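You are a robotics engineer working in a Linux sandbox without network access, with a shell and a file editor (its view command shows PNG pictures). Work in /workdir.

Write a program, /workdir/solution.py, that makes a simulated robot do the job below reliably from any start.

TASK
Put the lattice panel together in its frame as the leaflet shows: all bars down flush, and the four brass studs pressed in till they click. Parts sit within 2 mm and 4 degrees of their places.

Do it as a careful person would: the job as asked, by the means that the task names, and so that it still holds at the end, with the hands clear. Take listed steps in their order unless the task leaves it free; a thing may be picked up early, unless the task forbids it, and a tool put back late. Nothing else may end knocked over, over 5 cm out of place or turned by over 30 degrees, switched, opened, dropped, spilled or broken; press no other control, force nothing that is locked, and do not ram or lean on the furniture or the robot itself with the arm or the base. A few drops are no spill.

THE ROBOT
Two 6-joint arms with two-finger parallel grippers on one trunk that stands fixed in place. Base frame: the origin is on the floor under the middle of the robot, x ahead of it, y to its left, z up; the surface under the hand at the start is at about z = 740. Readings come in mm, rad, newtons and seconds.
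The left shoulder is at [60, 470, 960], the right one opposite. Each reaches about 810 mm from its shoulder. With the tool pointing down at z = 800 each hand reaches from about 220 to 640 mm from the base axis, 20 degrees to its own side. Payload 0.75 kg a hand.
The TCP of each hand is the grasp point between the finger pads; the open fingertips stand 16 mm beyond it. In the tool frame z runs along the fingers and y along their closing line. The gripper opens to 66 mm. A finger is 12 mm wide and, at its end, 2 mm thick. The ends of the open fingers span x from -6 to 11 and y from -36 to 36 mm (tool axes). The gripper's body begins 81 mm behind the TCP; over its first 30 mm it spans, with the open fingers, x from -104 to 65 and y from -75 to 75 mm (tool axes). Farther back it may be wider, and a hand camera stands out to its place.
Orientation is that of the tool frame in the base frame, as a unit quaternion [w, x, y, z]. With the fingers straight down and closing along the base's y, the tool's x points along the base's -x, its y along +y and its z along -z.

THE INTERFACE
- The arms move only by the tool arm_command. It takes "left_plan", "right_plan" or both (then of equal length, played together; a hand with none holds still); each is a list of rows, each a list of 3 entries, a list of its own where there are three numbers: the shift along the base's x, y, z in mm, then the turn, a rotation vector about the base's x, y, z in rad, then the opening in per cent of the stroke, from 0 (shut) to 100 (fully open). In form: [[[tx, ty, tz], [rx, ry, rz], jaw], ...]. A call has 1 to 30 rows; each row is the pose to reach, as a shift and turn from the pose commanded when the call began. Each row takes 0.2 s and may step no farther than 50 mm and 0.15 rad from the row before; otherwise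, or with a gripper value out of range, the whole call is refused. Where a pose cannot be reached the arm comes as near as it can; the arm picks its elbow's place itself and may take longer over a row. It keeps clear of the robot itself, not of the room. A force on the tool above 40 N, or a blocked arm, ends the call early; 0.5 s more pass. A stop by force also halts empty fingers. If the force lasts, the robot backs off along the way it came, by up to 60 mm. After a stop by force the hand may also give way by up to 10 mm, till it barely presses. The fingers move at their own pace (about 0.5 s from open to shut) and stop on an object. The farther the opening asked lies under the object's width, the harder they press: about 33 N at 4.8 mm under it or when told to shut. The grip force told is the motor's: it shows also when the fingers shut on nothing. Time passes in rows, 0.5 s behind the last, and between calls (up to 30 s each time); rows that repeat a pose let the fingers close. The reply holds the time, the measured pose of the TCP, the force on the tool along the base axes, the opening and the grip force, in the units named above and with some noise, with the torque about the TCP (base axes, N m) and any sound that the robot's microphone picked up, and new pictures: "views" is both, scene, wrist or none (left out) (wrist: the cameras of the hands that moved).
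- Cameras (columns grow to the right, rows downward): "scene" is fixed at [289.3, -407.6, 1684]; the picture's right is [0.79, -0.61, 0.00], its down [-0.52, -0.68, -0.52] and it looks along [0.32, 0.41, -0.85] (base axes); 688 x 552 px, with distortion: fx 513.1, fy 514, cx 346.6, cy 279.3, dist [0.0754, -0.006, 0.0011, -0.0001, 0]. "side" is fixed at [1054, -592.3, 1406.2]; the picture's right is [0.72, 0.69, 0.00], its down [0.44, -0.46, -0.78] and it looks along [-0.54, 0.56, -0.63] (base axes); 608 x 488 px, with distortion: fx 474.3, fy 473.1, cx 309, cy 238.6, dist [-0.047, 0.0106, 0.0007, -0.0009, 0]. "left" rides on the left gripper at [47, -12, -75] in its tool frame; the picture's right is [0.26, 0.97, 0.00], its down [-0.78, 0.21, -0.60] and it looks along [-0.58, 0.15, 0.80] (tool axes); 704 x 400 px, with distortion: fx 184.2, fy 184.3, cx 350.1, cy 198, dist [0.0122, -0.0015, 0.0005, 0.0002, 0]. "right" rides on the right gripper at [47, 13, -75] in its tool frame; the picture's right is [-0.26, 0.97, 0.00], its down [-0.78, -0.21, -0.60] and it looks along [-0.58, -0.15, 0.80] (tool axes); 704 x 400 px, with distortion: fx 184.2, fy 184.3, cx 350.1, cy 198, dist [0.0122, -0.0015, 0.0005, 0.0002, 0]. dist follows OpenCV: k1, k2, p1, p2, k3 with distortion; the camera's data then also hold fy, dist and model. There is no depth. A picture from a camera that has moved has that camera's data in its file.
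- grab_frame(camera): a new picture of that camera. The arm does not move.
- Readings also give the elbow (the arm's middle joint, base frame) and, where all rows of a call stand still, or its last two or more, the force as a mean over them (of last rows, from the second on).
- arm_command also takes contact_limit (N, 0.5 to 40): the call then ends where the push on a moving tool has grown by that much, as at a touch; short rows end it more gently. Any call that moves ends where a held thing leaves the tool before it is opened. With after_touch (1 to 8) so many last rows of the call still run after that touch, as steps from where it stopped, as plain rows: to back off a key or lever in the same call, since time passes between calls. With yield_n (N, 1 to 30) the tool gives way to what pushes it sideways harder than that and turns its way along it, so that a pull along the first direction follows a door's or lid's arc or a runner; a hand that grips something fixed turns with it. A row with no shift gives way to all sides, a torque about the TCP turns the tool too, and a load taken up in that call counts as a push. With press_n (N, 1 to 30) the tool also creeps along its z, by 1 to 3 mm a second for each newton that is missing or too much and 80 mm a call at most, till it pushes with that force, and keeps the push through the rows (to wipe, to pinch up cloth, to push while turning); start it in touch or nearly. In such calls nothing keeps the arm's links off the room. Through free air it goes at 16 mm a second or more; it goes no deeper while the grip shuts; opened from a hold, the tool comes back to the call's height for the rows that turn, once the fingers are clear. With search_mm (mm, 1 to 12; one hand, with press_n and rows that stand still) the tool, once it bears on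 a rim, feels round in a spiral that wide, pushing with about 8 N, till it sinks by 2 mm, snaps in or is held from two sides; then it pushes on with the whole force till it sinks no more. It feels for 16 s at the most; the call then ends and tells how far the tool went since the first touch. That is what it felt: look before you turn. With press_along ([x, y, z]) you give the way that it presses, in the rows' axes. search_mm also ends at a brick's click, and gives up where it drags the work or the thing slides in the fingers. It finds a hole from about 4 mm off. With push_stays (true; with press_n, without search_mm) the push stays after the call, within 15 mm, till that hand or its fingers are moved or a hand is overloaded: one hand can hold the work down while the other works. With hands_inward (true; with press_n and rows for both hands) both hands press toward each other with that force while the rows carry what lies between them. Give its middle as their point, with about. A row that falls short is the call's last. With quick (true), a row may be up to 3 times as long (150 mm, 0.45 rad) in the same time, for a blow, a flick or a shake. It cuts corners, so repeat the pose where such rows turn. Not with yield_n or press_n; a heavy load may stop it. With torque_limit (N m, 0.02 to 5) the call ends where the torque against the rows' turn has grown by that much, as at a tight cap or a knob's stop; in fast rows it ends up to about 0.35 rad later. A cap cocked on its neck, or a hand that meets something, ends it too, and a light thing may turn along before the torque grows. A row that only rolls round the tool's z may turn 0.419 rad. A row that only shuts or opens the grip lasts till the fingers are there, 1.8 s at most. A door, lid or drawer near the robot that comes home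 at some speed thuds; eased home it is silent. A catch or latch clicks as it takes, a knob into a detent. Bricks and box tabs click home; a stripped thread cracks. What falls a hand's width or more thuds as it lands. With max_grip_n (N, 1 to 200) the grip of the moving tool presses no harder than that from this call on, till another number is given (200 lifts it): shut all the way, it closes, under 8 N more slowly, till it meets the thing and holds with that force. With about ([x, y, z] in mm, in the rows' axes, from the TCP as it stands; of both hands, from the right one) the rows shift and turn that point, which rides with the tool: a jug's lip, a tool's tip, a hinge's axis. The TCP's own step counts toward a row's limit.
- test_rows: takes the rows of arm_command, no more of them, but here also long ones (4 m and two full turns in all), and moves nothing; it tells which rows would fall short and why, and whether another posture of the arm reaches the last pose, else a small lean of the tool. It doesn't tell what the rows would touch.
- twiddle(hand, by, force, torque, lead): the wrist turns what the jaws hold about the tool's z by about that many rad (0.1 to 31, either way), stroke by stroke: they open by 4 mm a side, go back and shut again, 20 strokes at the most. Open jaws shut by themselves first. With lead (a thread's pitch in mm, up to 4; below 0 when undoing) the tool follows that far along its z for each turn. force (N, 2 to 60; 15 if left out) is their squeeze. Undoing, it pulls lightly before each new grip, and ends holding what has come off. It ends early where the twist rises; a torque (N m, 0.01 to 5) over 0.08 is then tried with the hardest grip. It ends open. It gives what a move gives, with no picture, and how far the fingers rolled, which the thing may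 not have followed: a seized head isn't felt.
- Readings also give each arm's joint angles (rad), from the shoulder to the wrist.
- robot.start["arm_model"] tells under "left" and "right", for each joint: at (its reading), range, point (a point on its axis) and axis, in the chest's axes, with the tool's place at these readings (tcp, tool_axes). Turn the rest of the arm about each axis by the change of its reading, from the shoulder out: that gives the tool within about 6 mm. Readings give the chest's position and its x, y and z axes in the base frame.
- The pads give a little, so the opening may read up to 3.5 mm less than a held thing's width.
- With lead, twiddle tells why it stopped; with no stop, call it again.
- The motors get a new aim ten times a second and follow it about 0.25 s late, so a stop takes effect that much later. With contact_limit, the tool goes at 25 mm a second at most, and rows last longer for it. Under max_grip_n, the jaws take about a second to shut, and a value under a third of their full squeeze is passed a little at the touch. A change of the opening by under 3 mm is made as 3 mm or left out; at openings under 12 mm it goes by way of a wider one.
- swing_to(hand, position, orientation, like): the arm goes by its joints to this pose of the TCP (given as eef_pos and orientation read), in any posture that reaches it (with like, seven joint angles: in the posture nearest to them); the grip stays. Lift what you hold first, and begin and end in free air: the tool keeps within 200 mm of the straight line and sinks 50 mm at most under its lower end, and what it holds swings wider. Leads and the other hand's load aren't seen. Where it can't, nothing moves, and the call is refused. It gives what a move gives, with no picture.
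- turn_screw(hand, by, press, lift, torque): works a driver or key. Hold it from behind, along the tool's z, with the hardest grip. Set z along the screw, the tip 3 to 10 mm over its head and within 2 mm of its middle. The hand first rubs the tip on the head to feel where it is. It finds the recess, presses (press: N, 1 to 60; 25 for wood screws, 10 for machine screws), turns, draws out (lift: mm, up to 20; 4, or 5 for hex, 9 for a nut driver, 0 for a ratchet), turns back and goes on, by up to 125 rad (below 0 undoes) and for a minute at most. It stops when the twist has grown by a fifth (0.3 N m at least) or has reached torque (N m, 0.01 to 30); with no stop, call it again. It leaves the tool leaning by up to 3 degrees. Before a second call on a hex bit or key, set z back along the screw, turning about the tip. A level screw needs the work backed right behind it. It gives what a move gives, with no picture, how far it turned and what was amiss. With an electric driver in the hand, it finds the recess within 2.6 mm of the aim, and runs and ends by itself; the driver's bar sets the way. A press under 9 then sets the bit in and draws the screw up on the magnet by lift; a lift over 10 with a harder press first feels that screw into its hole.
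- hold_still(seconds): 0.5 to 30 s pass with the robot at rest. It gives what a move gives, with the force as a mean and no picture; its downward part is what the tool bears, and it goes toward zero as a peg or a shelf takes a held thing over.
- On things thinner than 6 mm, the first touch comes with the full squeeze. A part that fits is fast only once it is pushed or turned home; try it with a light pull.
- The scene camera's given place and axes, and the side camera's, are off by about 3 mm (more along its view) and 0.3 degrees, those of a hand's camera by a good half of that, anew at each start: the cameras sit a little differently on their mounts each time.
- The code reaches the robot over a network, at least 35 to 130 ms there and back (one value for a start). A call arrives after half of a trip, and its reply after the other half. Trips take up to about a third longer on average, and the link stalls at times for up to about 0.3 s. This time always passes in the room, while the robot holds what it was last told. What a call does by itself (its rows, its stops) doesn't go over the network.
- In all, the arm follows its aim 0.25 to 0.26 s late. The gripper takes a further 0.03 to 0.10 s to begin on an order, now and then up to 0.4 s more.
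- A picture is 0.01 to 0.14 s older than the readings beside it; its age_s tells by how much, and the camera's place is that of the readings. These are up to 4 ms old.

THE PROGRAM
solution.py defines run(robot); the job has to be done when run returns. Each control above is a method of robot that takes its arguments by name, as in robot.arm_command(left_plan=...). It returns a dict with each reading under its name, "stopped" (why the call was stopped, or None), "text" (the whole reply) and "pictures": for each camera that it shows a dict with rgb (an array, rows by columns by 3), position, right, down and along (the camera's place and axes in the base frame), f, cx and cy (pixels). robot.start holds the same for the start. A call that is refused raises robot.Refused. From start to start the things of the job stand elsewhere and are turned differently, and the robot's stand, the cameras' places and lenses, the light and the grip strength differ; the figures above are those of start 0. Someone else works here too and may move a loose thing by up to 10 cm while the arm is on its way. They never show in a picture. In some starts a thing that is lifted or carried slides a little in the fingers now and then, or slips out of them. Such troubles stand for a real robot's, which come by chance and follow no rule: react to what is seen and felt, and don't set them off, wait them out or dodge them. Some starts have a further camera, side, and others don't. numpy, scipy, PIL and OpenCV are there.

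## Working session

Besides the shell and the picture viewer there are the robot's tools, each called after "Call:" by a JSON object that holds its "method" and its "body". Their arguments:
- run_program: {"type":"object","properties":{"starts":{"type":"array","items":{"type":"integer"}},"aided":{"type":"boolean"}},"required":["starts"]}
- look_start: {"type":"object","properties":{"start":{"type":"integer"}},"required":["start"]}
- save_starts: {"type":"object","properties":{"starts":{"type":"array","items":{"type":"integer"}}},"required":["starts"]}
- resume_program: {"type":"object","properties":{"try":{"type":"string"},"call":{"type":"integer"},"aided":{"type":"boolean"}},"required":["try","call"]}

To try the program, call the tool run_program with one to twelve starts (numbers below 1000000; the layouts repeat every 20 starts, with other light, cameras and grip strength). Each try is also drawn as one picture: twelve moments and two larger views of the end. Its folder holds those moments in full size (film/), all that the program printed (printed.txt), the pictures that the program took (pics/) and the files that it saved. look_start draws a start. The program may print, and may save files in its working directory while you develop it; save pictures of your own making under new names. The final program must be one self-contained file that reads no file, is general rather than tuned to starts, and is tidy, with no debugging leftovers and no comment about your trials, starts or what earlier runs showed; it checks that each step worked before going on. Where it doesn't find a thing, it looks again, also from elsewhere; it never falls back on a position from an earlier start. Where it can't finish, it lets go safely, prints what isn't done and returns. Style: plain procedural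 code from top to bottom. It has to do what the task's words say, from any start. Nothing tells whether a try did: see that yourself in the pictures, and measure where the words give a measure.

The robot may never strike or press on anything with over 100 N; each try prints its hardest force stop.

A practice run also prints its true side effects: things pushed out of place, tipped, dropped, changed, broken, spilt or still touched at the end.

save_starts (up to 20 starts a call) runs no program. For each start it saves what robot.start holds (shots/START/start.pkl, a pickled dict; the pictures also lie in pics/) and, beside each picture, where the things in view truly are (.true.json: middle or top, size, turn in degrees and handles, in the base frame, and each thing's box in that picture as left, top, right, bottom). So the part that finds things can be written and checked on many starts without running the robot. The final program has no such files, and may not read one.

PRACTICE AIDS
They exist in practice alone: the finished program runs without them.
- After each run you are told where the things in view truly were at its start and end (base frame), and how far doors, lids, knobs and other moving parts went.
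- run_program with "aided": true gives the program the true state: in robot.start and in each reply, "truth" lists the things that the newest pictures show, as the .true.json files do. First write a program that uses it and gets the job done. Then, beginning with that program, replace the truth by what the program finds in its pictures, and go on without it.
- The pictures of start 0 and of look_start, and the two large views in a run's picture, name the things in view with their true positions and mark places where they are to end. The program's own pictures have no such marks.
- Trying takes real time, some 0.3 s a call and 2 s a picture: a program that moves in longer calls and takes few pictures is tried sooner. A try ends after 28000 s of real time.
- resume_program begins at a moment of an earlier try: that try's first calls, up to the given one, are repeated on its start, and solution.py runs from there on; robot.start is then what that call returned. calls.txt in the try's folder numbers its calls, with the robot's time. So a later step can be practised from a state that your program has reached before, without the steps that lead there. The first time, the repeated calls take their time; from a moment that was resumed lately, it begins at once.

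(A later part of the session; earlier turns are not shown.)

```bash
cd /workdir; cat src/30_arms.py src/40_look.py
```

```text
# ---------------------------------------------------------------- the arms

STROKE = 66.0
TOUCH = np.zeros(3)             # the force of a move that may end against something
TIP = 17.0                      # from the TCP to the fingertips
FRICTION = np.array([5.0, 16.0, 8.5, 3.0, 2.5, 5.0]) * 1e-3    # how far an aim must lead its joint to move it
SAG = np.array([0.0, 4.6, 2.8, 8.0, 7.0, 0.0]) * 1e-5         # rad for each mm of lever
STIFFNESS = np.array([43.0, 265.0, 227.0, 10.4, 37.0, 10.4]) * 1e3     # N mm for each rad

# Likely errors of the readings: of each joint, then (shift and turn) of the shoulder's place, of the
# camera on its mount, and what is left over at one spot. An arm's "errors" are learnt from its pictures.
ERROR_SIZES = np.r_[0.02, 0.012, 0.015, 0.05, 0.015, 0.05,
                    10.0, 10.0, 4.0, np.repeat([0.006, 2.0, 0.004, 0.5, 0.0025], 3)]


def arm_of(robot, hand):
    """An arm's model, its latest readings and what has been learnt about it."""
    model, chest = robot.start["arm_model"][hand], np.array(robot.start["chest position"])
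    used = np.flatnonzero(np.any(model["axis"], axis=1))
    axes = np.array(model["axis"])[used]
    arm = {"robot": robot, "hand": hand, "used": used,
           "at": np.array(model["at"])[used], "range": np.array(model["range"])[used],
           "axes": axes / np.linalg.norm(axes, axis=1)[:, None], "points": np.array(model["point"])[used] + chest,
           "tool": pose_of(model["tcp"] + chest, Rotation.from_matrix(np.transpose(model["tool_axes"])).as_matrix()),
           "good looks": 0, "clicks": 0, "opening": STROKE,
           "lag": np.zeros(6), "errors": np.zeros(24), "doubt": np.diag(ERROR_SIZES ** 2)}
    arm["forearm"] = length(arm["tool"][:3, 3] - arm["points"][4])
    take_reading(arm, robot.start)
    arm["mount"] = inverse(arm["read"]) @ camera_of(robot.start["pictures"][hand])["pose"]
    return arm


def forward(arm, joints):
    """The tool's pose by the arm's model, and each joint's axis and place."""
    pose, axes, places = np.eye(4), np.zeros((6, 3)), np.zeros((6, 3))
    for i, spin in enumerate(turn(arm["axes"] * (joints - arm["at"])[:, None])):
        point = arm["points"][i]
        axes[i], places[i] = pose[:3, :3] @ arm["axes"][i], apply(pose, point)
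        pose = pose @ pose_of(point - spin @ point, spin)
    return pose @ arm["tool"], axes, places


def jacobian_of(arm, joints):
    pose, axes, places = forward(arm, joints)
    return pose, np.vstack([np.cross(axes, pose[:3, 3] - places).T, axes.T])


def carried(offset):
    """Turns a nudge about one point into the same nudge about a point that lies offset from it."""
    matrix = np.eye(6)
    matrix[:3, 3:] = np.cross(np.eye(3), offset).T
    return matrix


def drift(arm, pose):
    """The part of the tool's error that does not come from the joints' readings."""
    return carried(pose[:3, 3] - arm["points"][1]) @ arm["errors"][6:12] + arm["errors"][18:]


def tool_pose(arm, joints=None):
    """Where the tool truly is at these readings (or at the latest)."""
    pose = forward(arm, (arm["joints"] if joints is None else joints) + arm["errors"][:6])[0]
    return nudged(pose, drift(arm, pose))


def damped_step(jacobian, miss, damping):
    return np.linalg.solve(jacobian.T @ jacobian + damping * np.eye(6), jacobian.T @ miss)


def solve(arm, goal):
    """The readings at which the tool is truly at the goal, elbow up; None if it is out of reach."""
    pose = nudged(goal, -drift(arm, goal))
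    shoulder, elbow, wrist = arm["points"][[1, 2, 4]]
    upper, lower = length(elbow - shoulder), length(wrist - elbow)
    ray = pose[:3, 3] - pose[:3, 2] * arm["forearm"] - shoulder
    if not 200 < length(ray) < upper + lower - 2:
        return None
    joints = arm["at"].copy()
    for sign, span in ((-1, wrist - shoulder), (1, ray)):
        reach = length(span)
        rise = np.arcsin(span[2] / reach) + np.arccos((upper ** 2 + reach ** 2 - lower ** 2) / (2 * upper * reach))
        bend = np.arccos((reach ** 2 - upper ** 2 - lower ** 2) / (2 * upper * lower))
        joints[:3] += sign * np.array([np.arctan2(span[1], span[0]) * arm["axes"][0, 2], -rise, bend])
    joints[3:] = 0
    rest = forward(arm, joints)[0][:3, :3].T @ pose[:3, :3]
    joints[3:] = (np.arctan2(rest[1, 2], rest[0, 2]), np.arccos(rest[2, 2].clip(-1, 1)),
                  np.arctan2(rest[2, 1], -rest[2, 0]))
    joints[[3, 5]] *= arm["axes"][0, 2]
    reached, jacobian = jacobian_of(arm, joints)
    joints += damped_step(jacobian, difference(pose, reached), 1e-4) - arm["errors"][:6]
    inside = np.all((joints > arm["range"][:, 0] + 0.04) & (joints < arm["range"][:, 1] - 0.04))
    return joints if inside else None


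def sag(arm, joints):
    """How far each joint comes to rest beyond its aim."""
    pose, axes, places = forward(arm, joints)
    weight_at = 0.75 * places[4] + 0.25 * pose[:3, 3]
    return -SAG * np.cross(axes, weight_at - places)[:, 2] + arm["lag"]


def effort(arm, joints, force):
    """How far the aims must lie beyond the joints for the fingertips to push with this force."""
    pose, axes, places = forward(arm, joints)
    return np.cross(axes, apply(pose, UP * TIP) - places) @ force / STIFFNESS


def take_reading(arm, reply):
    """Note the readings; the joints' are refined by the tool's pose, which is told more finely."""
    w, x, y, z = reply[arm["hand"] + "_orientation"]
    arm["read"] = pose_of(reply[arm["hand"] + "_eef_pos"], Rotation.from_quat([x, y, z, w]).as_matrix())
    joints = np.array(reply[arm["hand"] + "_joint angles"])[arm["used"]]
    pose, jacobian = jacobian_of(arm, joints)
    weights = np.array([3.0, 3.0, 3.0, 800.0, 800.0, 800.0])
    arm["joints"] = joints + damped_step(jacobian * weights[:, None], weights * difference(arm["read"], pose), 1e6)
    arm["gap"], arm["force"] = reply[arm["hand"] + "_opening"], np.array(reply[arm["hand"] + "_contact_force"])


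def take_control(arm):
    """Give the arm an aim that is known, where it stands: rows are told from the last aim."""
    arm["aim"] = arm["joints"] - sag(arm, arm["joints"])
    pose, like = forward(arm, arm["aim"])[0], np.zeros(7)
    like[arm["used"]] = arm["aim"]
    x, y, z, w = Rotation.from_matrix(pose[:3, :3]).as_quat()
    with suppress(arm["robot"].Refused):
        take_reading(arm, arm["robot"].swing_to(hand=arm["hand"], position=pose[:3, 3].tolist(),
                                                orientation=[w, x, y, z], like=like.tolist()))


def rows_between(arm, start, goal, speed):
    """Joint angles on the way from start to goal, no more than one row's step apart."""
    marks = [forward(arm, start + (goal - start) * share)[0] for share in (0, 0.5, 1)]
    step = 2 * np.max([np.abs(difference(a, b)) for a, b in zip(marks, marks[1:])], axis=0)
    count = int(np.ceil(max(length(step[:3]) / speed, length(step[3:]) / (0.003 * max(speed, 36)), 0.01)))
    return list(start + (goal - start) * np.arange(1, count + 1)[:, None] / count)


def send(arm, aims, opening=None):
    """Play joint aims, one a row. Tells whether they were played to the end."""
    aims = sum((rows_between(arm, a, b, 47) for a, b in zip([arm["aim"]] + aims, aims)), [])
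    arm["opening"] = arm["opening"] if opening is None else opening
    for first in range(0, len(aims), 30):
        start, part = forward(arm, arm["aim"])[0], aims[first:first + 30]
        steps = [difference(forward(arm, aim)[0], start) for aim in part]
        rows = [[step[:3].tolist(), step[3:].tolist(), 100 * arm["opening"] / STROKE] for step in steps]
        try:
            reply = arm["robot"].arm_command(**{arm["hand"] + "_plan": rows})
        except arm["robot"].Refused:
            return False
        take_reading(arm, reply)
        arm["aim"] = part[-1].copy()
        arm["clicks"] += any(word in str(reply.get("heard")) for word in ("snap", "click"))
        if reply["stopped"] or any("out of reach" in key for key in reply):
            take_control(arm)
            return False
    return True


def drive(arm, path, speed=36.0, opening=None, force=None):
    """Take the joints along a path, leading each by its friction, and end with that lead taken off.

    A force is given where something may be touched. Moves in free air teach the arm its lag.
    """
    aims, here, lead = [], arm["joints"], np.zeros(6)
    push = 0 if force is None else effort(arm, path[-1], force)
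    for goal in path:
        lead = (lead + 4 * (goal - here)).clip(-FRICTION, FRICTION)
        aims += [joints - sag(arm, joints) + lead + push for joints in rows_between(arm, here, goal, speed)]
        here = goal
    played = send(arm, aims + [aims[-1], here - sag(arm, here) + push], opening)
    if played and force is None:
        arm["lag"] += 0.15 * (arm["joints"] - here).clip(-0.01, 0.01)
    return played


def path_between(arm, start, goal):
    """Joint angles that take the wrist along a straight line while the tool turns evenly; None if there are none."""
    wrists = [pose[:3, 3] - pose[:3, 2] * arm["forearm"] for pose in (start, goal)]
    spin = difference(goal, start)[3:]
    count = int(np.ceil(max(length(wrists[1] - wrists[0]) / 70, length(spin) / 0.22, 0.01)))
    path = []
    for share in np.arange(1, count + 1) / count:
        wrist, axes = wrists[0] + (wrists[1] - wrists[0]) * share, turn(spin * share) @ start[:3, :3]
        path.append(solve(arm, pose_of(wrist + axes[:, 2] * arm["forearm"], axes)))
        if path[-1] is None:
            return None
    return path


def path_through(arm, goals):
    """Joint angles from where the arm is through the goals; None if one is out of reach or a joint would jump."""
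    path = [arm["joints"]]
    for start, goal in zip([tool_pose(arm)] + goals, goals):
        leg = path_between(arm, start, goal)
        if leg is None:
            return None
        path += leg
    return path[1:] if np.abs(np.diff(path, axis=0)).max() < 1.2 else None


def move(arm, *goals, **options):
    """Take the tool through the goals on straight lines. Tells whether it went all the way."""
    path = path_through(arm, list(goals))
    return path is not None and drive(arm, path, **options)


def settle(arm, goal, place, limits, reach=0.0, **options):
    """Correct the tool toward its goal. Tells whether it is near enough.

    The miss is judged at the two points that lie reach from place along its x, by limits along its axes.
    """
    ends, joints = apply(place, [[reach, 0, 0], [-reach, 0, 0]]), solve(arm, goal)
    for tries_left in range(5, -1, -1):
        miss = (apply(tool_pose(arm) @ inverse(goal), ends) - ends) @ place[:3, :3]
        if np.all(np.abs(miss) < limits) or joints is None or not tries_left:
            return np.all(np.abs(miss) < 2 * np.array(limits))
        drive(arm, [joints], **options)


def grip(arm, opening):
    return send(arm, [arm["aim"]] * 2, opening)


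# ---------------------------------------------------------------- looking

def without(things, part):
    return [thing for thing in things if thing is not part]


def of_kind(things, kind):
    return [thing for thing in things if thing["kind"] == kind]


def spread_in(axes, sizes):
    """Likely shifts along these axes and turns about them, as the columns of a matrix."""
    return (np.kron(np.eye(2), axes) * sizes)[:, np.flatnonzero(sizes)]


LYING_STUD = spread_in(np.eye(3), (3, 3, 0, 0, 0, 0.25))


def spread_of(thing):
    """The ways in which a thing may lie off its believed pose."""
    if thing["kind"] == "stud" and not upright(thing["pose"]):
        return LYING_STUD
    roll = 0 if upright(thing["pose"]) else 0.1
    sizes = {"loose": (3, 3, 3, roll, 0.02, 0.015) if perched(thing) else (3, 3, 0, 0, 0, 0.015),
             "home": (0.4, 0.4, 0, 0, 0, 0.002)}
    return spread_in(turn(UP * yaw_of(thing["pose"])), sizes.get(thing["state"], np.zeros(6)))


def look(arm, things):
    """Take a picture with the arm's camera; learn from it where the arm and the things in view are."""
    camera = camera_of(arm["robot"].grab_frame(camera=arm["hand"])["pictures"][arm["hand"]])
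    errors, doubt = arm["errors"], arm["doubt"]
    errors[18:], doubt[18:], doubt[:, 18:] = 0, 0, 0
    doubt[18:, 18:] = np.diag(ERROR_SIZES[18:] ** 2)
    tool = tool_pose(arm)
    camera["pose"] = expected = tool @ nudged(arm["mount"], errors[12:18])
    hide_fingers(camera, tool, arm["gap"])
    at_camera = carried(expected[:3, 3] - tool[:3, 3])
    effect = np.hstack([at_camera @ jacobian_of(arm, arm["joints"] + errors[:6])[1],
                        carried(expected[:3, 3] - arm["points"][1]), np.kron(np.eye(2), tool[:3, :3]), at_camera])
    prior = effect @ doubt @ effect.T
    spread = np.linalg.cholesky(prior)
    for thing in things:
        thing.update(spread=spread_of(thing), unsure=thing["state"] == "held", seen=0, match=0.0)
        if thing["unsure"]:
            thing["pose"] = tool @ thing["grip"]
    best, well_known = None, np.trace(prior[3:, 3:]) < 0.012 ** 2
    for step in [np.zeros(6)] if well_known else best_steps(camera, things, camera, spread):
        trial = dict(camera, pose=nudged(expected, step)), [dict(thing) for thing in things]
        fit(*trial, spread, (10, 7, 5, 3, 2, 2))
        best = trial if best is None or trial[0]["match"] > best[0]["match"] else best
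        if best[0]["match"] > 0.6:
            break
    camera, found = best
    if camera["match"] > 0.45:
        gain = doubt @ effect.T @ np.linalg.inv(prior)
        errors += gain @ difference(camera["pose"], expected)
        doubt += gain @ (camera["doubt"] - prior) @ gain.T
        arm["good looks"] += 1
    else:
        camera["pose"] = expected
    for thing, now in zip(things, found):
        thing.update(seen=now["seen"], match=now["match"])
        if camera["match"] > 0.45 and now["seen"] > 15 and now["match"] > 0.45:
            thing["pose"] = now["pose"]
    return camera


def support(thing):
    """How strongly the last picture spoke for a thing's pose, from 0 to 1."""
    return thing["match"] * thing["seen"] / (thing["seen"] + 20)


def refit(camera, things, thing, guesses, spread, reaches=(7, 5, 3, 2, 2)):
    """A copy of the thing, fitted to the picture from the best of the guessed poses."""
    backdrop = [dict(other, backdrop=True, spread=np.zeros((6, 0))) for other in without(things, thing)]
    trials = [dict(thing, pose=guess, spread=spread, unsure=False) for guess in guesses]
    for trial in trials:
        fit(dict(camera), [trial] + backdrop, np.zeros((6, 0)), reaches)
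    return max(trials, key=support)


def make_sure(camera, things, part):
    """Search round a part's believed pose if the picture did not bear that out. Tells whether it is seen."""
    if part["match"] < 0.5 or camera["match"] <= 0.45:
        spread, alone = 2.5 * spread_of(part), [dict(thing, backdrop=thing is not part) for thing in things]
        steps = best_steps(camera, alone, next(thing for thing in alone if not thing["backdrop"]), spread)
        found = refit(camera, things, part, [nudged(part["pose"], step) for step in steps], spread)
        if found["seen"] > 15 and found["match"] > max(0.5, part["match"] + 0.15):
            part.update(pose=found["pose"], seen=found["seen"], match=found["match"])
    return part["seen"] > 15 and part["match"] > 0.45


def cross_edges(camera, things, bar, pose):
    """Of the points on a bar's ends and notches at this pose: how many the picture bears out, and how many it shows."""
    trial = [dict(bar, pose=pose)] + [dict(thing, backdrop=True) for thing in without(things, bar)]
    edges = edge_points(camera, trial, 2.0)
    if len(edges["owner"]) == 0:
        return 0, 0
    pixels = edge_pixels(camera, trial, edges)[0]
    motion = edge_pixels(camera, trial, dict(edges, local=edges["local"] + X))[0] - pixels
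    crossing = np.abs((motion * edges["across"]).sum(1))
    score, exact = edge_profiles(camera, edges, pixels, 3)
    score = (score * (np.abs(exact) < 1 + crossing[:, None])).max(1)[crossing > 0.3 * np.linalg.norm(motion, axis=1)]
    return score.sum(), len(score)


def align(camera, things, bar):
    """Shift a bar along itself if its ends and notches then suit the picture clearly better. Tells whether they do."""
    def merit(pose):
        return np.dot(cross_edges(camera, things, bar, pose), (1, -0.3))

    best = max((bar["pose"] @ pose_of(X * shift) for shift in range(-100, 101, 2)), key=merit)
    if merit(best) > max(merit(bar["pose"]) + 8, 2):
        bar["pose"] = refit(camera, things, bar, [best], spread_of(bar))["pose"]
    return merit(bar["pose"]) > 0 or cross_edges(camera, things, bar, bar["pose"])[1] < 18
```

```bash
cd /workdir; cat src/50_plan.py
```

```text
# ---------------------------------------------------------------- planning

HALF_LENGTH = {"long": INNER[0] + TENON, "short": INNER[1] + TENON, "stud": 0.0}
HOVER = 55.0                    # how high a part is carried over its place
STAND_EDGE = np.array([170.0, 820.0])   # x and z of the front edge of the robot's stand
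RELEASE = 3.0                   # how high over its seat a part is let go


def resting(kind, roll=0):
    """The pose of a part that lies on the table, rolled over by so many degrees."""
    pose = pose_of([0, 0, 0], turn(X * np.radians(roll)))
    return raised(pose, TABLE_Z - apply(pose, SHAPES[kind]["points"])[:, 2].min())


def upright(pose):
    return pose[2, 2] > 0.9 and abs(pose[2, 1]) < 0.1


def perched(part):
    """Whether a part is a bar that lies on top of something, if only with one end."""
    lying = TABLE_Z + np.abs(part["pose"][2, 1:3]) @ (WIDTH / 2, HEIGHT / 2)
    return part["kind"] in ("long", "short") and part["pose"][2, 3] > lying + 2


def hand_pose(tip, heading, lean, roll=0.0):
    """The tool with its fingertips at tip; they point down, ahead by lean and to the left by roll."""
    axes = turn(UP * heading) @ turn(X * roll) @ turn(-Y * lean) @ np.diag([-1.0, 1.0, -1.0])
    return pose_of(tip - TIP * axes[:, 2], axes)


def hand_points(opening):
    """Points along the fingers and round the gripper's body, in the tool's axes."""
    share = (np.linspace(0, 1, 18) ** 1.6)[:, None, None]
    finger = (FINGER[0][:4] * (1 - share) + FINGER[0][4:] * share).reshape(-1, 3) + [0, opening / 2, 0]
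    body, camera = block((-110, -20, 70), (-78, 0, 78), (-78,)), block((65,), (-25, 25), (-63,))
    return np.vstack([finger, finger * [1, -1, 1], body, camera])


def outline_points(kind):
    shape = SHAPES[kind]
    low, high = shape["low"].min(0), shape["high"].max(0)
    return block(np.linspace(low[0], high[0], 2 + int(high[0] / 6)), (low[1], high[1]), (low[2], high[2]))


def axis_points(part, beyond=0):
    half = HALF_LENGTH[part["kind"]] + beyond
    return apply(part["pose"], np.linspace(-X, X, 1 + int(half)) * half)


def clearance(points, things):
    """The least distance from the points to any of the things."""
    least = 50.0
    for thing in things:
        low, high = SHAPES[thing["kind"]]["low"], SHAPES[thing["kind"]]["high"]
        local = apply(inverse(thing["pose"]), points)
        local = local[np.all((local > low.min(0) - least) & (local < high.max(0) + least), axis=1), None]
        if len(local):
            least = min(least, np.linalg.norm(np.maximum(low - local, local - high).clip(0), axis=2).min())
    return least


def hold_of(taking, pose, opening, width, across, pads, cost):
    """A way to hold a part, in the part's axes.

    The tool stands at taking, so wide open, before it shuts, and at pose once it holds; the pads then lie
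    width apart along across, and pads is the point between them.
    """
    return {"take": taking, "pose": pose, "opening": opening, "width": width, "across": across, "pads": pads,
            "cost": cost}


def lean_cost(lean):
    return ((lean - 0.3) / 0.3) ** 2


def side_holds(rolls, depth, costs):
    """Holds across a bar at one of its teeth, which cost more or less from the near end to the far one.

    A rolled hand tips the bar over to itself as it shuts.
    """
    holds = []
    for k, heading, lean, roll in product(range(-2, 3), (0, np.pi), np.radians(range(0, 41, 5)), np.radians(rolls)):
        ahead, c, s = np.cos(heading), np.cos(roll), abs(np.sin(roll))
        middle = X * (PITCH * k + ahead * (2.4 + 10 * np.sin(lean)))
        tip, opening = middle + UP * (HEIGHT / 2 - depth + 7 * np.sin(lean)), 25.0
        taking = pose = hand_pose(tip, heading, lean)
        if roll:
            side = Y * ahead * np.sign(roll)
            normal = side * c + UP * s
            lower = middle - side * (WIDTH / 2 + 2) + UP * (HEIGHT / 2 - depth + 2 * s + 7 * np.sin(lean) * c)
            opening = WIDTH / 2 * c + HEIGHT / 2 * s + 3 - lower @ normal
            taking = hand_pose(lower + normal * opening / 2, heading, lean, roll)
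            pose = hand_pose(tip + UP * 10 * s, heading, lean)
        cost = costs[2 + round(k * ahead)] + lean_cost(lean) + (roll / 0.25) ** 2 + 2 * bool(roll)
        holds.append(hold_of(taking, pose, opening, WIDTH, Y, X * PITCH * k, cost))
    return holds


def tooth_holds():
    """Holds along a long bar, with a finger in the notch on either side of a tooth."""
    holds = []
    for k, heading, lean in product(range(-2, 3), (np.pi / 2, -np.pi / 2), np.radians(range(10, 41, 5))):
        tip = X * PITCH * k + Y * np.sin(heading) * (1 + 7 * np.cos(lean)) + UP * (1.5 + 7 * np.sin(lean))
        pose, cost = hand_pose(tip, heading, lean), 3 + 0.4 * k * k + lean_cost(lean)
        holds.append(hold_of(pose, pose, TOOTH + 6, TOOTH, X, X * PITCH * k + UP * 6, cost))
    return holds


def head_holds():
    """Holds on the head of a stud from all sides. Up to a lean of 60 degrees the fingers leave its underside free."""
    holds, leans = [], [*range(-170, -40, 10), *range(-40, 60, 5), *range(60, 181, 10)]
    for heading, lean in product(np.radians(range(0, 360, 15)), np.radians(leans)):
        pose = hand_pose(UP * 5, heading, lean) @ pose_of([-2, 0, 4])
        if abs(lean) < 1.1:
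            pose = raised(pose, 2 - apply(pose, FINGER[0][:4])[:, 2].min())
        cost = min(lean_cost(lean), 5 + abs(lean))
        holds.append(hold_of(pose, pose, 2 * HEAD_RADIUS + 9, 2 * HEAD_RADIUS, pose[:3, 1], UP * 6, cost))
    return holds


def turning_holds(out):
    """Holds on a tooth of a fallen bar, whose teeth point to out: from all sides, but clear of the bar's back."""
    holds, blade = [], np.linspace(FINGER[0][:4], FINGER[0][4:], 140).reshape(-1, 3) * [1, 0, 1]
    leans = np.radians(range(-170, 181, 10))
    for k, heading, lean, depth in product(range(-2, 3), (np.pi / 2, -np.pi / 2), leans, (3, -3)):
        pads = X * PITCH * k + 6 * out
        pose = hand_pose(pads, heading, lean) @ pose_of([-2, 0, depth])
        points = apply(pose, blade)
        if pose[:3, 2] @ out < 0.7:
            pose = pose_of(out * max(0, 1 - (points[np.abs(points[:, 1]) < WIDTH / 2 + 1] @ out).min())) @ pose
            holds.append(hold_of(pose, pose, TOOTH + 6, TOOTH, X, pads, 3 + 0.6 * k * k - 0.4 * depth))
    return holds


def fetching_holds(kind, roll, height):
    """Holds from above on a part that lies rolled over, with the fingertips this high over the table."""
    holds, rest = [], resting(kind, roll)
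    sides, steps = apply(rest, SHAPES[kind]["points"])[:, 1], range(-2, 3) if HALF_LENGTH[kind] else [0]
    for k, heading, lean in product(steps, (0, np.pi), np.radians((10, 25, 35, 45))):
        tip = [PITCH * k + np.cos(heading) * (2.4 + 7 * np.sin(lean)), (sides.min() + sides.max()) / 2,
               TABLE_Z + height + 7 * np.sin(lean)]
        pose = inverse(rest) @ hand_pose(tip, heading, lean)
        cost = (4 if HALF_LENGTH[kind] else 12) + 0.6 * k * k + lean_cost(lean)
        holds.append(hold_of(pose, pose, np.ptp(sides) + 10, np.ptp(sides), rest[1, :3], X * PITCH * k, cost))
    return holds


# Holds that serve to seat a part, further ones that serve only to move a bar, and those for a fallen part.
HOLDS = {"long": side_holds([0], 21, (1, 0.3, 0, 1.3, 3)) + tooth_holds(),
         "short": side_holds([0], 17, (0, 3, 3, 4, 5)), "stud": head_holds()}
ROUGH_HOLDS = {kind: side_holds([-35, -25, -15, 0, 15, 25, 35], 21, (1, 0.3, 0, 1.3, 3)) for kind in ("long", "short")}
FALLEN_HOLDS = {kind: turning_holds(out) + fetching_holds(kind, 90, 3) + fetching_holds(kind, 180, 11)
                + ROUGH_HOLDS[kind] for kind, out in (("long", UP), ("short", -UP))}
FALLEN_HOLDS["stud"] = HOLDS["stud"] + fetching_holds("stud", STUD_TILT, 1.5)

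# How far rolled over a fallen part is let go on the table, in degrees, and what that costs. It then tips on by itself.
BAR_TUMBLES = {10: 20, 20: 22, 90: 50, 105: 53, 135: 55, 180: 80}
TUMBLES = {"long": BAR_TUMBLES, "short": BAR_TUMBLES, "stud": {STUD_TILT: 20, 90: 35, 105: 45, 180: 80}}


def strain(arm, tool, things, opening):
    """What it costs to work at this pose of the tool: little when it is well in reach and clear of the things."""
    shoulder = arm["points"][1] + arm["errors"][6:9]
    stretch = max(length(tool[:3, 3] + UP * rise - tool[:3, 2] * arm["forearm"] - shoulder) for rise in (0, HOVER))
    joints = solve(arm, tool) if stretch < 592 else None
    if joints is None or joints[4] < 0.3 or abs(joints[5]) > 2.6:
        return np.inf
    points = apply(tool, hand_points(opening))
    room = min(clearance(points, things), 5 * (points[:, 2].min() - TABLE_Z), -oversteps(things, points)[1] - 20)
    if room < 0.5:
        return np.inf
    return (max(0, stretch - 567) / 7) ** 2 + max(0, 5 - room) + 6 * max(0, 0.6 - joints[4]) + 0.1 * joints[5] ** 2


def best_carry(arms, things, part, places, holds):
    """The cheapest way for one hand to take the part to one of the places: (cost, arm, hold, place)."""
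    others = without(things, part)
    best, least = (np.inf, None, None, None), min([np.inf] + [extra for extra, _ in places])
    for hold, arm in product(sorted(holds, key=lambda hold: hold["cost"]), arms):
        if hold["cost"] + least < best[0]:
            cost = hold["cost"] + strain(arm, part["pose"] @ hold["take"], others, hold["opening"])
            for extra, place in places:
                if cost + extra < best[0]:
                    total = cost + extra + strain(arm, raised(place, RELEASE) @ hold["pose"], others, hold["width"] + 7)
                    best = (total, arm, hold, place) if total < best[0] else best
    return best


def turned_ways(kind, place, cost=0.0):
    """All the ways round that a part may lie at a place, each with a cost."""
    yaws = np.radians(range(0, 360, 15 if kind == "stud" else 180))
    return [(cost, nudged(place, np.r_[0, 0, 0, UP * yaw])) for yaw in yaws]


def slots_of(frame, kind):
    """The seats of this kind of part; those of the short bars from the middle outward."""
    if kind == "long":
        return [frame @ pose_of(Y * y) for y in LONG_PLACES]
    if kind == "short":
        return [frame @ flat_pose(x, 0, 0, np.pi / 2) for x in SHORT_PLACES[[3, 2, 1, 0, 4, 5]]]
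    return [frame @ pose_of(corner) for corner in block(*[(half, -half) for half in INNER + RAIL / 2], (HEIGHT / 2,))]


def table_places(things, part, roll=0):
    """Free places on the table between the robot and the frame, for a part that is rolled over by so many degrees."""
    kind, ground = part["kind"], raised(things[0]["pose"], -things[0]["pose"][2, 3])
    places = [ground @ pose_of([x, -INNER[1] - RAIL - gap, 0]) @ resting(kind, roll)
              for gap in (55, 90, 125, 160) for x in (0, 50, -50, 100)]
    free = [place for place in places if clearance(apply(place, outline_points(kind)), without(things, part)) > 22]
    return free[:10 if roll else 4]


def relay_places(things, part):
    """Free places to stand a part on its way: a stud in a hole, a bar on the table."""
    if part["kind"] != "stud":
        return table_places(things, part)
    holes, others = slots_of(things[0]["pose"], "stud"), without(things[1:], part)
    return [hole for hole in holes if clearance(apply(hole, [UP * HEAD_HEIGHT / 2]), others) > 5]


def plan_carry(arms, things, part, slot):
    """The next carry on a part's way to its slot: (cost, arm, hold, place, last).

    It goes straight there or to a relay; a fallen part may first have to be turned over on the table.
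    """
    kind, others = part["kind"], without(things, part)
    best = (np.inf, None, None, None, False)
    if kind == "stud" or upright(part["pose"]):
        best = best_carry(arms, things, part, turned_ways(kind, slot), HOLDS[kind]) + (True,)
        onward = []
        for place in relay_places(things, part) if best[0] > 9 else []:
            cost = best_carry(arms, others, {"pose": place}, turned_ways(kind, slot), HOLDS[kind])[0]
            onward += turned_ways(kind, place, 6 + cost)
        relay = best_carry(arms, things, part, onward, HOLDS[kind] + ROUGH_HOLDS.get(kind, [])) + (False,)
        best = relay if relay[0] < best[0] else best
    if best[0] > 30 and not upright(part["pose"]):
        onward = [way for roll, cost in TUMBLES[kind].items()
                  for rank, place in enumerate(table_places(things, part, roll))
                  for way in turned_ways(kind, place, cost + 0.3 * rank)]
        tumble = best_carry(arms, things, part, onward, FALLEN_HOLDS[kind]) + (False,)
        best = tumble if tumble[0] < best[0] else best
    return best


# ---------------------------------------------------------------- travelling

# How far up and how far back toward the shoulder the hand may go round, the shortest ways first.
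DETOURS = sorted(product((0, 25, 55, 90, 150), (0, 40, -40, 80, 130, 200)), key=lambda way: way[0] + 0.4 * abs(way[1]))


def withdrawn(arm, tool, rise, back):
    toward = (arm["points"][1] - tool[:3, 3]) * [1, 0.5, 0]
    return pose_of(tool[:3, 3] + UP * rise + toward * back / length(toward), tool[:3, :3])


def oversteps(things, points):
    """How far points lie too low over the parts, too near the stand, and too near the leaflet behind the frame."""
    _, y, z = apply(inverse(things[0]["pose"]), points).T if things else np.zeros((3, 1))
    return np.array([TABLE_Z + HOVER - 10 - points[:, 2].min(), (STAND_EDGE - points[:, [0, 2]]).min(1).max() + 25,
                     (y - 0.35 * z).max() - INNER[1] - RAIL - 8])


def drawn_back(things, tool, points):
    """The tool shifted toward the robot till these points of it lie in front of the leaflet; None if they do."""
    too_far = oversteps(things, apply(tool, points))[2]
    return pose_of(-too_far * things[0]["pose"][:3, 1]) @ tool if too_far > 3 else None


def travel(arm, things, goal, opening=None):
    """Go to a pose over the table by a way on which the hand and its load stay clear. Tells whether it got there.

    Beside the leaflet it doesn't swing, but goes straight in and out.
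    """
    load = [apply(thing["grip"], outline_points(thing["kind"])) for thing in things if thing["state"] == "held"]
    points = np.vstack([hand_points(STROKE)] + load)
    too_low = oversteps(things, apply(tool_pose(arm), points))[0]
    if too_low > 2:
        move(arm, raised(tool_pose(arm), too_low + 8), speed=15)
    way_out, way_in = drawn_back(things, tool_pose(arm), points), drawn_back(things, goal, points)
    if way_out is not None and not move(arm, way_out, speed=20):
        return False
    ends = tool_pose(arm), goal if way_in is None else way_in
    allowed = np.max([oversteps(things, apply(pose, points)) for pose in ends], axis=0).clip(0) + 3
    for rise, back in DETOURS:
        goals = [withdrawn(arm, pose, rise, back) for pose in ends] * bool(rise or back) + [ends[1]]
        goals = [pose for pose in goals if pose is ends[1] or solve(arm, pose) is not None]
        for path in (path_through(arm, goals), [solve(arm, pose) for pose in goals]):
            if path and path[-1] is not None:
                legs = zip([arm["joints"]] + path, path)
                way = np.vstack([np.linspace(a, b, 3 + int(12 * np.abs(b - a).max())) for a, b in legs])
                if all(np.all(oversteps(things, apply(tool_pose(arm, joints), points)) < allowed) for joints in way):
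                    return drive(arm, path, opening=opening) and (way_in is None or move(arm, goal, speed=20))
    return False


def park(arm, things):
    """Fold the arm away over the stand, where it hides the least of the table."""
    shoulder = arm["points"][1]
    heading = -np.sign(shoulder[1]) * np.radians(60)
    rest = hand_pose(np.r_[shoulder[:2], STAND_EDGE[1] + 90] + turn(UP * heading) @ X * 190, heading, 0.0)
    return length(difference(tool_pose(arm), rest)[:3]) < 40 or travel(arm, things, rest)


def make_way(arms, things, busy=None):
    """Park all arms but the busy one. Tells whether they are parked."""
    return all([park(arm, things) for arm in arms if arm is not busy])
```

```bash
cd /workdir; cat src/60_bars.py src/70_studs.py src/80_main.py
```

```text
# ---------------------------------------------------------------- taking and setting down

def comes_free(arm):
    """Draw the hand up a little. Tells whether it came; if what it holds is stuck, it goes back and pulls no more."""
    start = tool_pose(arm)
    stuck = move(arm, raised(start, 23), speed=12) and tool_pose(arm)[2, 3] < start[2, 3] + 8
    if stuck:
        move(arm, start, speed=12, force=TOUCH)
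    return not stuck


def lift(arm):
    """Raise the hand to the carrying height. Tells whether it came free."""
    free = comes_free(arm)
    if free:
        move(arm, raised(tool_pose(arm), HOVER - 23), speed=20)
    return free


def holding(arm, part):
    """Whether the fingers stand as far apart as the part is wide."""
    return abs(arm["gap"] - part["hold"]["width"] + 0.9) < 2.5


def forget(things, part):
    things[:] = without(things, part)


def let_go(arm, part, pose):
    """Open the hand a little and draw it up; out of the notches of a bar that was turned, it first draws back."""
    grip(arm, part["hold"]["width"] + 7)
    if not upright(pose):
        move(arm, tool_pose(arm) @ pose_of(-15 * UP), speed=4, force=TOUCH)
    part.update(state="loose", pose=pose)
    lift(arm)


def sight(arm, things, part):
    """Look at the part from over it. Tells whether it is found; if not, it is forgotten."""
    believed, camera = part["pose"], look(arm, things)
    if part["kind"] != "stud":
        found = make_sure(camera, things, part) and align(camera, things, part)
    elif upright(believed):
        found = make_sure(camera, things, part)
    else:
        found = stud_near(camera, without(things, part), believed[:3, 3], [part["pose"]])
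        part.update(found or {})
    if not found:
        forget(things, part)
    return bool(found)


def hover(arm, things, part, hold):
    """Bring the hand over the part, and again if that lies elsewhere than believed. Tells whether the hand is ready."""
    others = without(things, part)
    for _ in range(3):
        believed = part["pose"]
        over = raised(believed @ hold["take"], HOVER)
        if not (travel(arm, things, over, hold["opening"]) and sight(arm, things, part)):
            return False
        change = difference(part["pose"], believed)
        if length(change[:3]) < 7 and length(change[3:]) < 0.3:
            return True
        if strain(arm, part["pose"] @ hold["take"], others, hold["opening"]) > 6:
            return False
    return False


def take(arm, things, part, hold):
    """Pick the part up. Tells whether it is now in the hand."""
    if not hover(arm, things, part, hold):
        return False
    place, goal = part["pose"], part["pose"] @ hold["take"]
    above = raised(goal @ pose_of(-8 * UP), 16)
    move(arm, above, speed=25)
    lined_up = settle(arm, above, place, (3, 1.2, 3))
    if lined_up and move(arm, goal, speed=15) and settle(arm, goal, place, (1.2, 1.0, 1.2)):
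        grip(arm, 0)
        part.update(hold=hold, grip=inverse(tool_pose(arm)) @ goal @ inverse(hold["pose"]))
        if holding(arm, part):
            part["state"] = "held"
        else:
            grip(arm, hold["opening"])
    if not lift(arm) and part["state"] == "held":
        let_go(arm, part, place)
    return part["state"] == "held" and holding(arm, part)


def squared(pose, hold):
    """A thing's pose in the tool's axes, once the pads have centred it and turned it flat to themselves."""
    across, pads = pose[:3, :3] @ hold["across"], apply(pose, hold["pads"]) * [1, 0, 1]
    spin = np.cross(across, [0, np.sign(across[1]), 0])
    axes = turn(spin * np.arcsin(length(spin)) / (length(spin) + 1e-12)) @ pose[:3, :3]
    return pose_of(pads - axes @ hold["pads"], axes)


def check_grip(arm, things, part):
    """See how the held part sits in the fingers: it may have slid, and turned between the pads, a stud more freely."""
    camera, others = look(arm, things), without(things, part)
    tool, is_stud = tool_pose(arm), part["kind"] == "stud"
    believed = tool @ squared(part["grip"], part["hold"])
    pads, play = apply(believed, part["hold"]["pads"]), 0.05 if is_stud else 0.035
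    aside = np.cross(pads - camera["pose"][:3, 3], tool[:3, 1])
    spread = carried(believed[:3, 3] - pads) @ spread_in(tool[:3, :3], (1.0, 0.3, 1.0, 0.003, 0.6 * play, 0.003))
    best = (0.5 if is_stud else 0.3, believed)
    for slide, angle in product((-3, 0, 3), play * np.arange(-6, 7)):
        guess = pose_of(slide * aside / length(aside)) @ turned_about(believed, pads, tool[:3, 1] * angle)
        found = refit(camera, things, part, [guess], spread, (2, 2, 2) if is_stud else (4, 3, 2))
        slid = length(apply(found["pose"], part["hold"]["pads"]) - pads)
        turned = length(difference(found["pose"], believed)[3:]) / play
        score = brass_cover(camera, others, found) + 0.1 * found["match"] if is_stud else support(found)
        score -= 0.002 * slid ** 2 + 0.0013 * turned ** 2
        best = (score, found["pose"]) if score > best[0] else best
    part.update(pose=best[1], grip=inverse(tool) @ best[1])


def carry(arm, things, part, place):
    """Bring the held part over the place and see how it sits in the fingers. Tells whether it is there, still held."""
    in_hand = inverse(part["grip"])
    if not (travel(arm, things, raised(place, HOVER) @ in_hand) and holding(arm, part)):
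        return False
    move(arm, raised(place, 38) @ in_hand, speed=16)
    check_grip(arm, things, part)
    return holding(arm, part)


def put_down(arm, things, part, place):
    """Set the held part on the table. One that is not upright may tip on, and has to be found again."""
    in_hand = inverse(part["grip"])
    move(arm, raised(place, 12) @ in_hand, speed=20)
    settle(arm, raised(place, 12) @ in_hand, place, (4, 4, 3), HALF_LENGTH[part["kind"]])
    if not (move(arm, raised(place, -1) @ in_hand, speed=6, force=TOUCH) and holding(arm, part)):
        return False
    let_go(arm, part, place)
    if not upright(place):
        forget(things, part)
    return True


# ---------------------------------------------------------------- the bars

# Heights in a dip: of the leading end at first and once it is in, and of the trailing end meanwhile.
DIPS = {"long": (19, 2, 25), "short": (25, 6, 42)}


def end_offsets(bar, slot):
    """How far aside of its seat and how high over it the two ends of a bar are."""
    return apply(inverse(slot) @ bar["pose"], np.array([-X, X]) * HALF_LENGTH[bar["kind"]])[:, 1:].T


def rocked(arm, tool, pivot, angle):
    """The tool turned by the wrist alone, so that a point in its axes stays where it is."""
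    wrist, pivot = apply(tool, [-UP * arm["forearm"], pivot])
    return turned_about(tool, wrist, (pivot - wrist) * angle / length(pivot - wrist))


def dip(arm, bar, slot, sway):
    """Wiggle one end of the bar into its pocket, slide it against the pocket's back and wiggle the other end in.

    A long bar goes in with the end far from the fingers first; a short one with the near end, so that
    the crossings guide the rest of it one after the other.
    """
    half, far = HALF_LENGTH[bar["kind"]], 1 if bar["hold"]["pads"][0] + 20 * bar["hold"]["pose"][0, 0] < 0 else -1
    end, (first, low, high) = far if bar["kind"] == "long" else -far, DIPS[bar["kind"]]
    leading, trailing = apply(bar["grip"], np.array([X, -X]) * end * half)
    stairs = list(zip(np.linspace(16, 7, 8), sway * np.array([0, 1, -1, 1, -1, 1, -1, 0])))
    push = 2.5 * end * slot[:3, 0]

    def goal(heights, shift):
        return slanted(slot, half, heights[::-end], end * shift) @ inverse(bar["grip"])

    move(arm, goal((first, high + 3), -4), speed=12)
    settle(arm, goal((first, high + 3), -4), slot, (1.5, 1.2, 2.5), half)
    way = [rocked(arm, goal((height, high), -4), trailing, angle) for height, angle in stairs]
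    move(arm, *way, goal((low, high), -4), speed=2.4, force=TOUCH)
    move(arm, goal((low, high), 0), speed=2, force=push)
    shift = np.clip(end * (inverse(slot) @ tool_pose(arm) @ bar["grip"])[0, 3], -2, 2)
    way = [rocked(arm, goal((low + 1, height), shift), leading, angle) for height, angle in stairs]
    move(arm, *way, goal((1, 2), shift), speed=2.4, force=push)
    move(arm, goal((0, 0), shift), speed=2, force=TOUCH)


def seat_bar(arm, things, bar, slot):
    """Lower the held bar into its slot. Tells whether both ends have entered; if not, the bar is lifted clear again."""
    for sway in (0.018, -0.024, 0.028):
        dip(arm, bar, slot, sway)
        check_grip(arm, things, bar)
        asides, heights = end_offsets(bar, slot)
        entered = np.all((heights < 8) | (heights < HEIGHT / 2 - 0.7) & (np.abs(asides) < CHAMFER))
        if holding(arm, bar) and entered or not comes_free(arm):
            return True
        if not holding(arm, bar) or length(difference(bar["grip"], inverse(bar["hold"]["pose"]))[3:]) > 0.1:
            break
    return False


def inspect(arms, things, bar, slot):
    """Look from the side at a bar in or on its slot: the heights of its ends; None if no hand sees it there."""
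    spread = spread_in(slot[:3, :3], (0.5, 0.3, 2, 0, 0.015, 0.002))
    for arm in sorted(arms, key=lambda arm: length(difference(tool_pose(arm), slot)[:3])):
        heading = -np.sign(arm["points"][1][1]) * np.radians(50)
        view = hand_pose(slot[:3, 3] + turn(UP * heading) @ [-80, 0, 105], heading, np.radians(35))
        if make_way(arms, things, arm) and travel(arm, things, view):
            found = refit(look(arm, things), things, bar, ways_in(slot, bar["kind"]), spread)
            if found["match"] > 0.45:
                bar["pose"] = found["pose"]
                return end_offsets(bar, slot)[1]
    return None


# ---------------------------------------------------------------- the studs

# Where the pin is aimed, try after try: ahead of the hole and to its left. A pin that misses slides ahead.
PIN_AIMS = ((-0.7, 0), (-0.7, 0), (-2.0, 0), (-0.7, 1.2), (-0.7, -1.2), (0.7, 0), (-3.2, 0), (2.0, 0))


def righted(arm, things, stud, hole):
    """The axes of the tool that hold the stud as upright over the hole as the arm can; None if it leans too much."""
    planned, others = hole @ stud["hold"]["pose"], without(things, stud)
    spin = difference(hole @ inverse(stud["grip"]), planned)[3:]
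    for share in (1, 0.75, 0.5, 0.25, 0):
        tool = turned_about(planned, apply(hole, stud["hold"]["pads"]), share * spin)
        reachable = strain(arm, raised(tool, RELEASE), others, stud["hold"]["width"] + 7) < np.inf
        if reachable and (1 - share) * length(spin) < 0.2:
            return tool[:3, :3]
    return None


def seat_stud(arm, things, stud, hole):
    """Lower the held stud till its pin is in the hole. Tells whether it went in; if not, it is lifted clear again."""
    for ahead, left in PIN_AIMS:
        axes = righted(arm, things, stud, hole)
        if axes is None:
            break
        tip, pads = apply(stud["grip"], [-UP * PIN_LENGTH, stud["hold"]["pads"]]) @ axes.T
        forward_way = np.cross(axes[:, 1], UP)
        aim = pose_of(hole[:3, 3] + ahead * forward_way + left * axes[:, 1] - tip, axes)
        move(arm, raised(aim, 4), speed=12)
        settle(arm, raised(aim, 4), raised(hole, 4), (0.7, 0.7, 2))
        move(arm, raised(aim, -7), speed=4, force=TOUCH)
        if (tool_pose(arm) @ stud["grip"])[2, 3] - hole[2, 3] < PIN_LENGTH - 3.5:
            move(arm, pose_of(apply(hole, stud["hold"]["pads"] + UP * RELEASE) - pads, axes), speed=4, force=TOUCH)
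            if holding(arm, stud) and (tool_pose(arm) @ stud["grip"])[2, 3] - hole[2, 3] < 8:
                return True
        move(arm, raised(aim, 16), speed=8)
        if not holding(arm, stud):
            break
        check_grip(arm, things, stud)
    return False


# ---------------------------------------------------------------- pressing home

def pressing_pose(arm, things, spot):
    """The best pose in which the shut fingertips touch the spot from above: (cost, pose)."""
    ray, best = spot - arm["points"][1], (np.inf, None)
    for lean in np.radians(range(10, 47, 4)):
        pose = hand_pose(spot, np.arctan2(ray[1], ray[0]), lean) @ pose_of(-7 * X)
        cost = strain(arm, raised(pose, 6), things, 0) + (lean / 0.3) ** 2
        best = (cost, pose) if cost < best[0] else best
    return best


def reach_over(arms, things, spots, opening=0):
    """Bring the fingertips over the first spot that a hand reaches with ease: that arm, and its pose to touch it."""
    choices = []
    for (rank, spot), arm in product(enumerate(spots), arms):
        cost, goal = pressing_pose(arm, things, spot)
        if goal is not None:
            choices.append((cost + 5 * rank, arm, goal))
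    for _, arm, goal in sorted(choices, key=lambda choice: choice[0]):
        if make_way(arms, things, arm) and travel(arm, things, raised(goal, 40), opening):
            return arm, goal
    return None, None


def press(arm, goal, forces, rub=0.0):
    """Touch down at the goal and push harder step by step, with the tips kept on the spot. Tells whether it clicked.

    With rub, the tips first go lightly so far to and fro: that frees the end of a bar that is caught on a chamfer.
    """
    clicks, spot, touching = arm["clicks"], apply(goal, UP * TIP), raised(goal, -1)
    if not move(arm, raised(goal, 4), speed=15):
        return False
    settle(arm, raised(goal, 4), pose_of(spot), (1, 1, 2))
    move(arm, touching, speed=3, force=TOUCH)
    if rub:
        stroke = rub * np.cross(goal[:3, 1], UP)
        move(arm, *[pose_of(way * stroke) @ touching for way in (1, -1, 1, -1, 0)], speed=4, force=-4 * UP)
    joints, back = arm["joints"], np.zeros(3)
    for force in forces:
        push = effort(arm, joints, back - UP * force)
        played = send(arm, [joints - sag(arm, joints) + push + 0.7 * push.clip(-FRICTION, FRICTION)] * 3)
        slip = (apply(tool_pose(arm), UP * TIP) - spot) * [1, 1, 0]
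        if arm["clicks"] > clicks or not played or length(slip) > 6:
            break
        back -= 0.8 * slip
    send(arm, [joints - sag(arm, joints)] * 2)
    lift(arm)
    return arm["clicks"] > clicks


def finish_bar(arms, things, bar, slot):
    """See that a bar in its slot is flush, and press its higher end down if it is not. Tells whether it is."""
    for presses in range(4):
        heights = inspect(arms, things, bar, slot)
        if heights is None:
            forget(things, bar)
            return False
        if heights.max() < (3 if presses else 1.8):
            return True
        if presses == 3 or heights.max() > HEIGHT / 2 + 3:
            return False
        way = np.sign(heights[1] - heights[0]) * PITCH * X
        teeth_in = np.arange(HALF_LENGTH[bar["kind"]] // PITCH, -1, -1)
        arm, goal = reach_over(arms, things, apply(bar["pose"], np.outer(teeth_in, way) + UP * HEIGHT / 2))
        if arm:
            look(arm, things)
            press(arm, goal, (5, 10, 15), rub=8)


def finish_stud(arms, things, stud, hole):
    """Press a stud that stands in its hole till it clicks. Tells whether it is home."""
    for presses in range(3):
        arm, goal = reach_over(arms, things, [apply(hole, UP * (PROUD + HEAD_HEIGHT))])
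        if arm is None:
            return False
        guesses = [raised(hole, height) for height in (0, PROUD, 8)]
        found = refit(look(arm, things), things, stud, guesses, spread_in(np.eye(3), (0.3, 0.3, 2, 0, 0, 0)))
        if found["match"] < 0.45:
            forget(things, stud)
            return False
        height = found["pose"][2, 3] - hole[2, 3]
        if presses and height < 0.45 * PROUD or press(arm, raised(goal, max(height - PROUD, 0)), range(8, 41, 4)):
            return True
    return False


# ---------------------------------------------------------------- the job

def steps_of(things):
    """The slots to fill, in order: (kind, slot).

    A second round over the short bars sees that they are all still flush. The studs go first to the holes
    that are far from them.
    """
    longs, shorts, holes = (slots_of(things[0]["pose"], kind) for kind in ("long", "short", "stud"))
    for stud in of_kind(things, "stud")[-1:]:
        holes.sort(key=lambda hole: -length(hole[:3, 3] - stud["pose"][:3, 3] * [0, 1, 1]))
    rounds = (("long", longs), ("short", shorts), ("short", shorts[::-1]), ("stud", holes))
    return [(kind, slot) for kind, slots in rounds for slot in slots]


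def lower_into(arm, things, part, place, last):
    """Set the held part down at the place and let go. Tells whether it got there."""
    if not carry(arm, things, part, place):
        return False
    if part["kind"] == "stud" and upright(place):
        seated, rest = seat_stud(arm, things, part, place), raised(place, PROUD)
    elif last:
        seated, rest = seat_bar(arm, things, part, place), place
    else:
        return put_down(arm, things, part, place)
    if seated:
        let_go(arm, part, rest)
    return seated


def set_aside(arm, things, part, origin):
    """Free the hand of a part that could not be placed: at a relay or where it came from, else laid on the table."""
    kind, others = part["kind"], without(things, part)

    def cost(place):
        return strain(arm, raised(place, RELEASE) @ inverse(part["grip"]), others, part["hold"]["width"] + 7)

    for spots in (relay_places(things, part) + [origin], table_places(things, part, min(TUMBLES[kind]))):
        places = [min((way for _, way in turned_ways(kind, spot)), key=cost) for spot in spots]
        for place in sorted(places, key=cost)[:2]:
            if cost(place) < np.inf and holding(arm, part) and lower_into(arm, things, part, place, False):
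                return
    if holding(arm, part):
        points, drop = apply(tool_pose(arm) @ part["grip"], outline_points(kind)), 0
        while points[:, 2].min() - drop >= TABLE_Z and clearance(points - UP * drop, others) >= 1:
            drop += 1
        move(arm, raised(tool_pose(arm), -drop), speed=8, force=TOUCH)
    let_go(arm, part, tool_pose(arm) @ part["grip"])
    forget(things, part)


def in_the_way(things, part):
    """Whether a part is a bar that lies on the frame, against it or on others."""
    return perched(part) or part["kind"] != "stud" and clearance(axis_points(part), things[:1]) < HEIGHT


def bring(arms, things, kind, slot):
    """Take a loose part one carry nearer to the slot; one that is in the way goes first."""
    parts = [part for part in of_kind(things, kind) if part["state"] == "loose"]
    parts = [part for part in parts if in_the_way(things, part)] or parts
    plans = [plan_carry(arms, things, part, slot) + (part,) for part in parts]
    _, arm, hold, place, last, part = min(plans + [(1e3, None, None, None, None, None)], key=lambda plan: plan[0])
    if arm is None:
        look_round(arms, things)
    elif make_way(arms, things, arm):
        origin = part["pose"]
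        if not (take(arm, things, part, hold) and lower_into(arm, things, part, place, last)):
            hold["cost"] += 1.5
        if part["state"] == "held":
            set_aside(arm, things, part, origin)
            survey(arms, things)
        if kind != "stud" and not any(thing is part for thing in things):
            seek(arms, things, part)


def finish(arms, things, kind, slot):
    """If a part lies in the slot, see that it is home there. Tells whether it is."""
    for part in of_kind(things, kind):
        offset = inverse(slot) @ part["pose"]
        if length(offset[:2, 3]) < 5 and offset[2, 2] > 0.95 and (kind == "stud" or abs(offset[0, 0]) > 0.99):
            part["state"] = "loose"
            if (finish_stud if kind == "stud" else finish_bar)(arms, things, part, slot):
                part.update(state="home", pose=slot)
            return part["state"] == "home"
    return False


def fill(arms, things, kind, slot):
    """Bring a part of this kind home in the slot, carry by carry. Tells whether that was done."""
    for _ in range(14):
        if finish(arms, things, kind, slot):
            return True
        survey(arms, things)
        bring(arms, things, kind, slot)
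    return finish(arms, things, kind, slot)


def run(robot):
    """Find the parts, fill the slots one after the other and fold the arms away."""
    arms, things = [arm_of(robot, hand) for hand in HANDS], []
    for arm in arms:
        take_control(arm)
    survey(arms, things)
    look_round(arms, things)
    done = bool(things) and all(fill(arms, things, kind, slot) for kind, slot in steps_of(things))
    make_way(arms, things)
    if done:
        print("Done: all bars are flush and the four studs have clicked.")
    else:
        home = [thing["kind"] for thing in things if thing["state"] == "home"]
        left = [COUNTS[kind] - home.count(kind) for kind in ("long", "short", "stud")]
        print("Not done: {} long bars, {} short bars and {} studs are not home.".format(*left))
```

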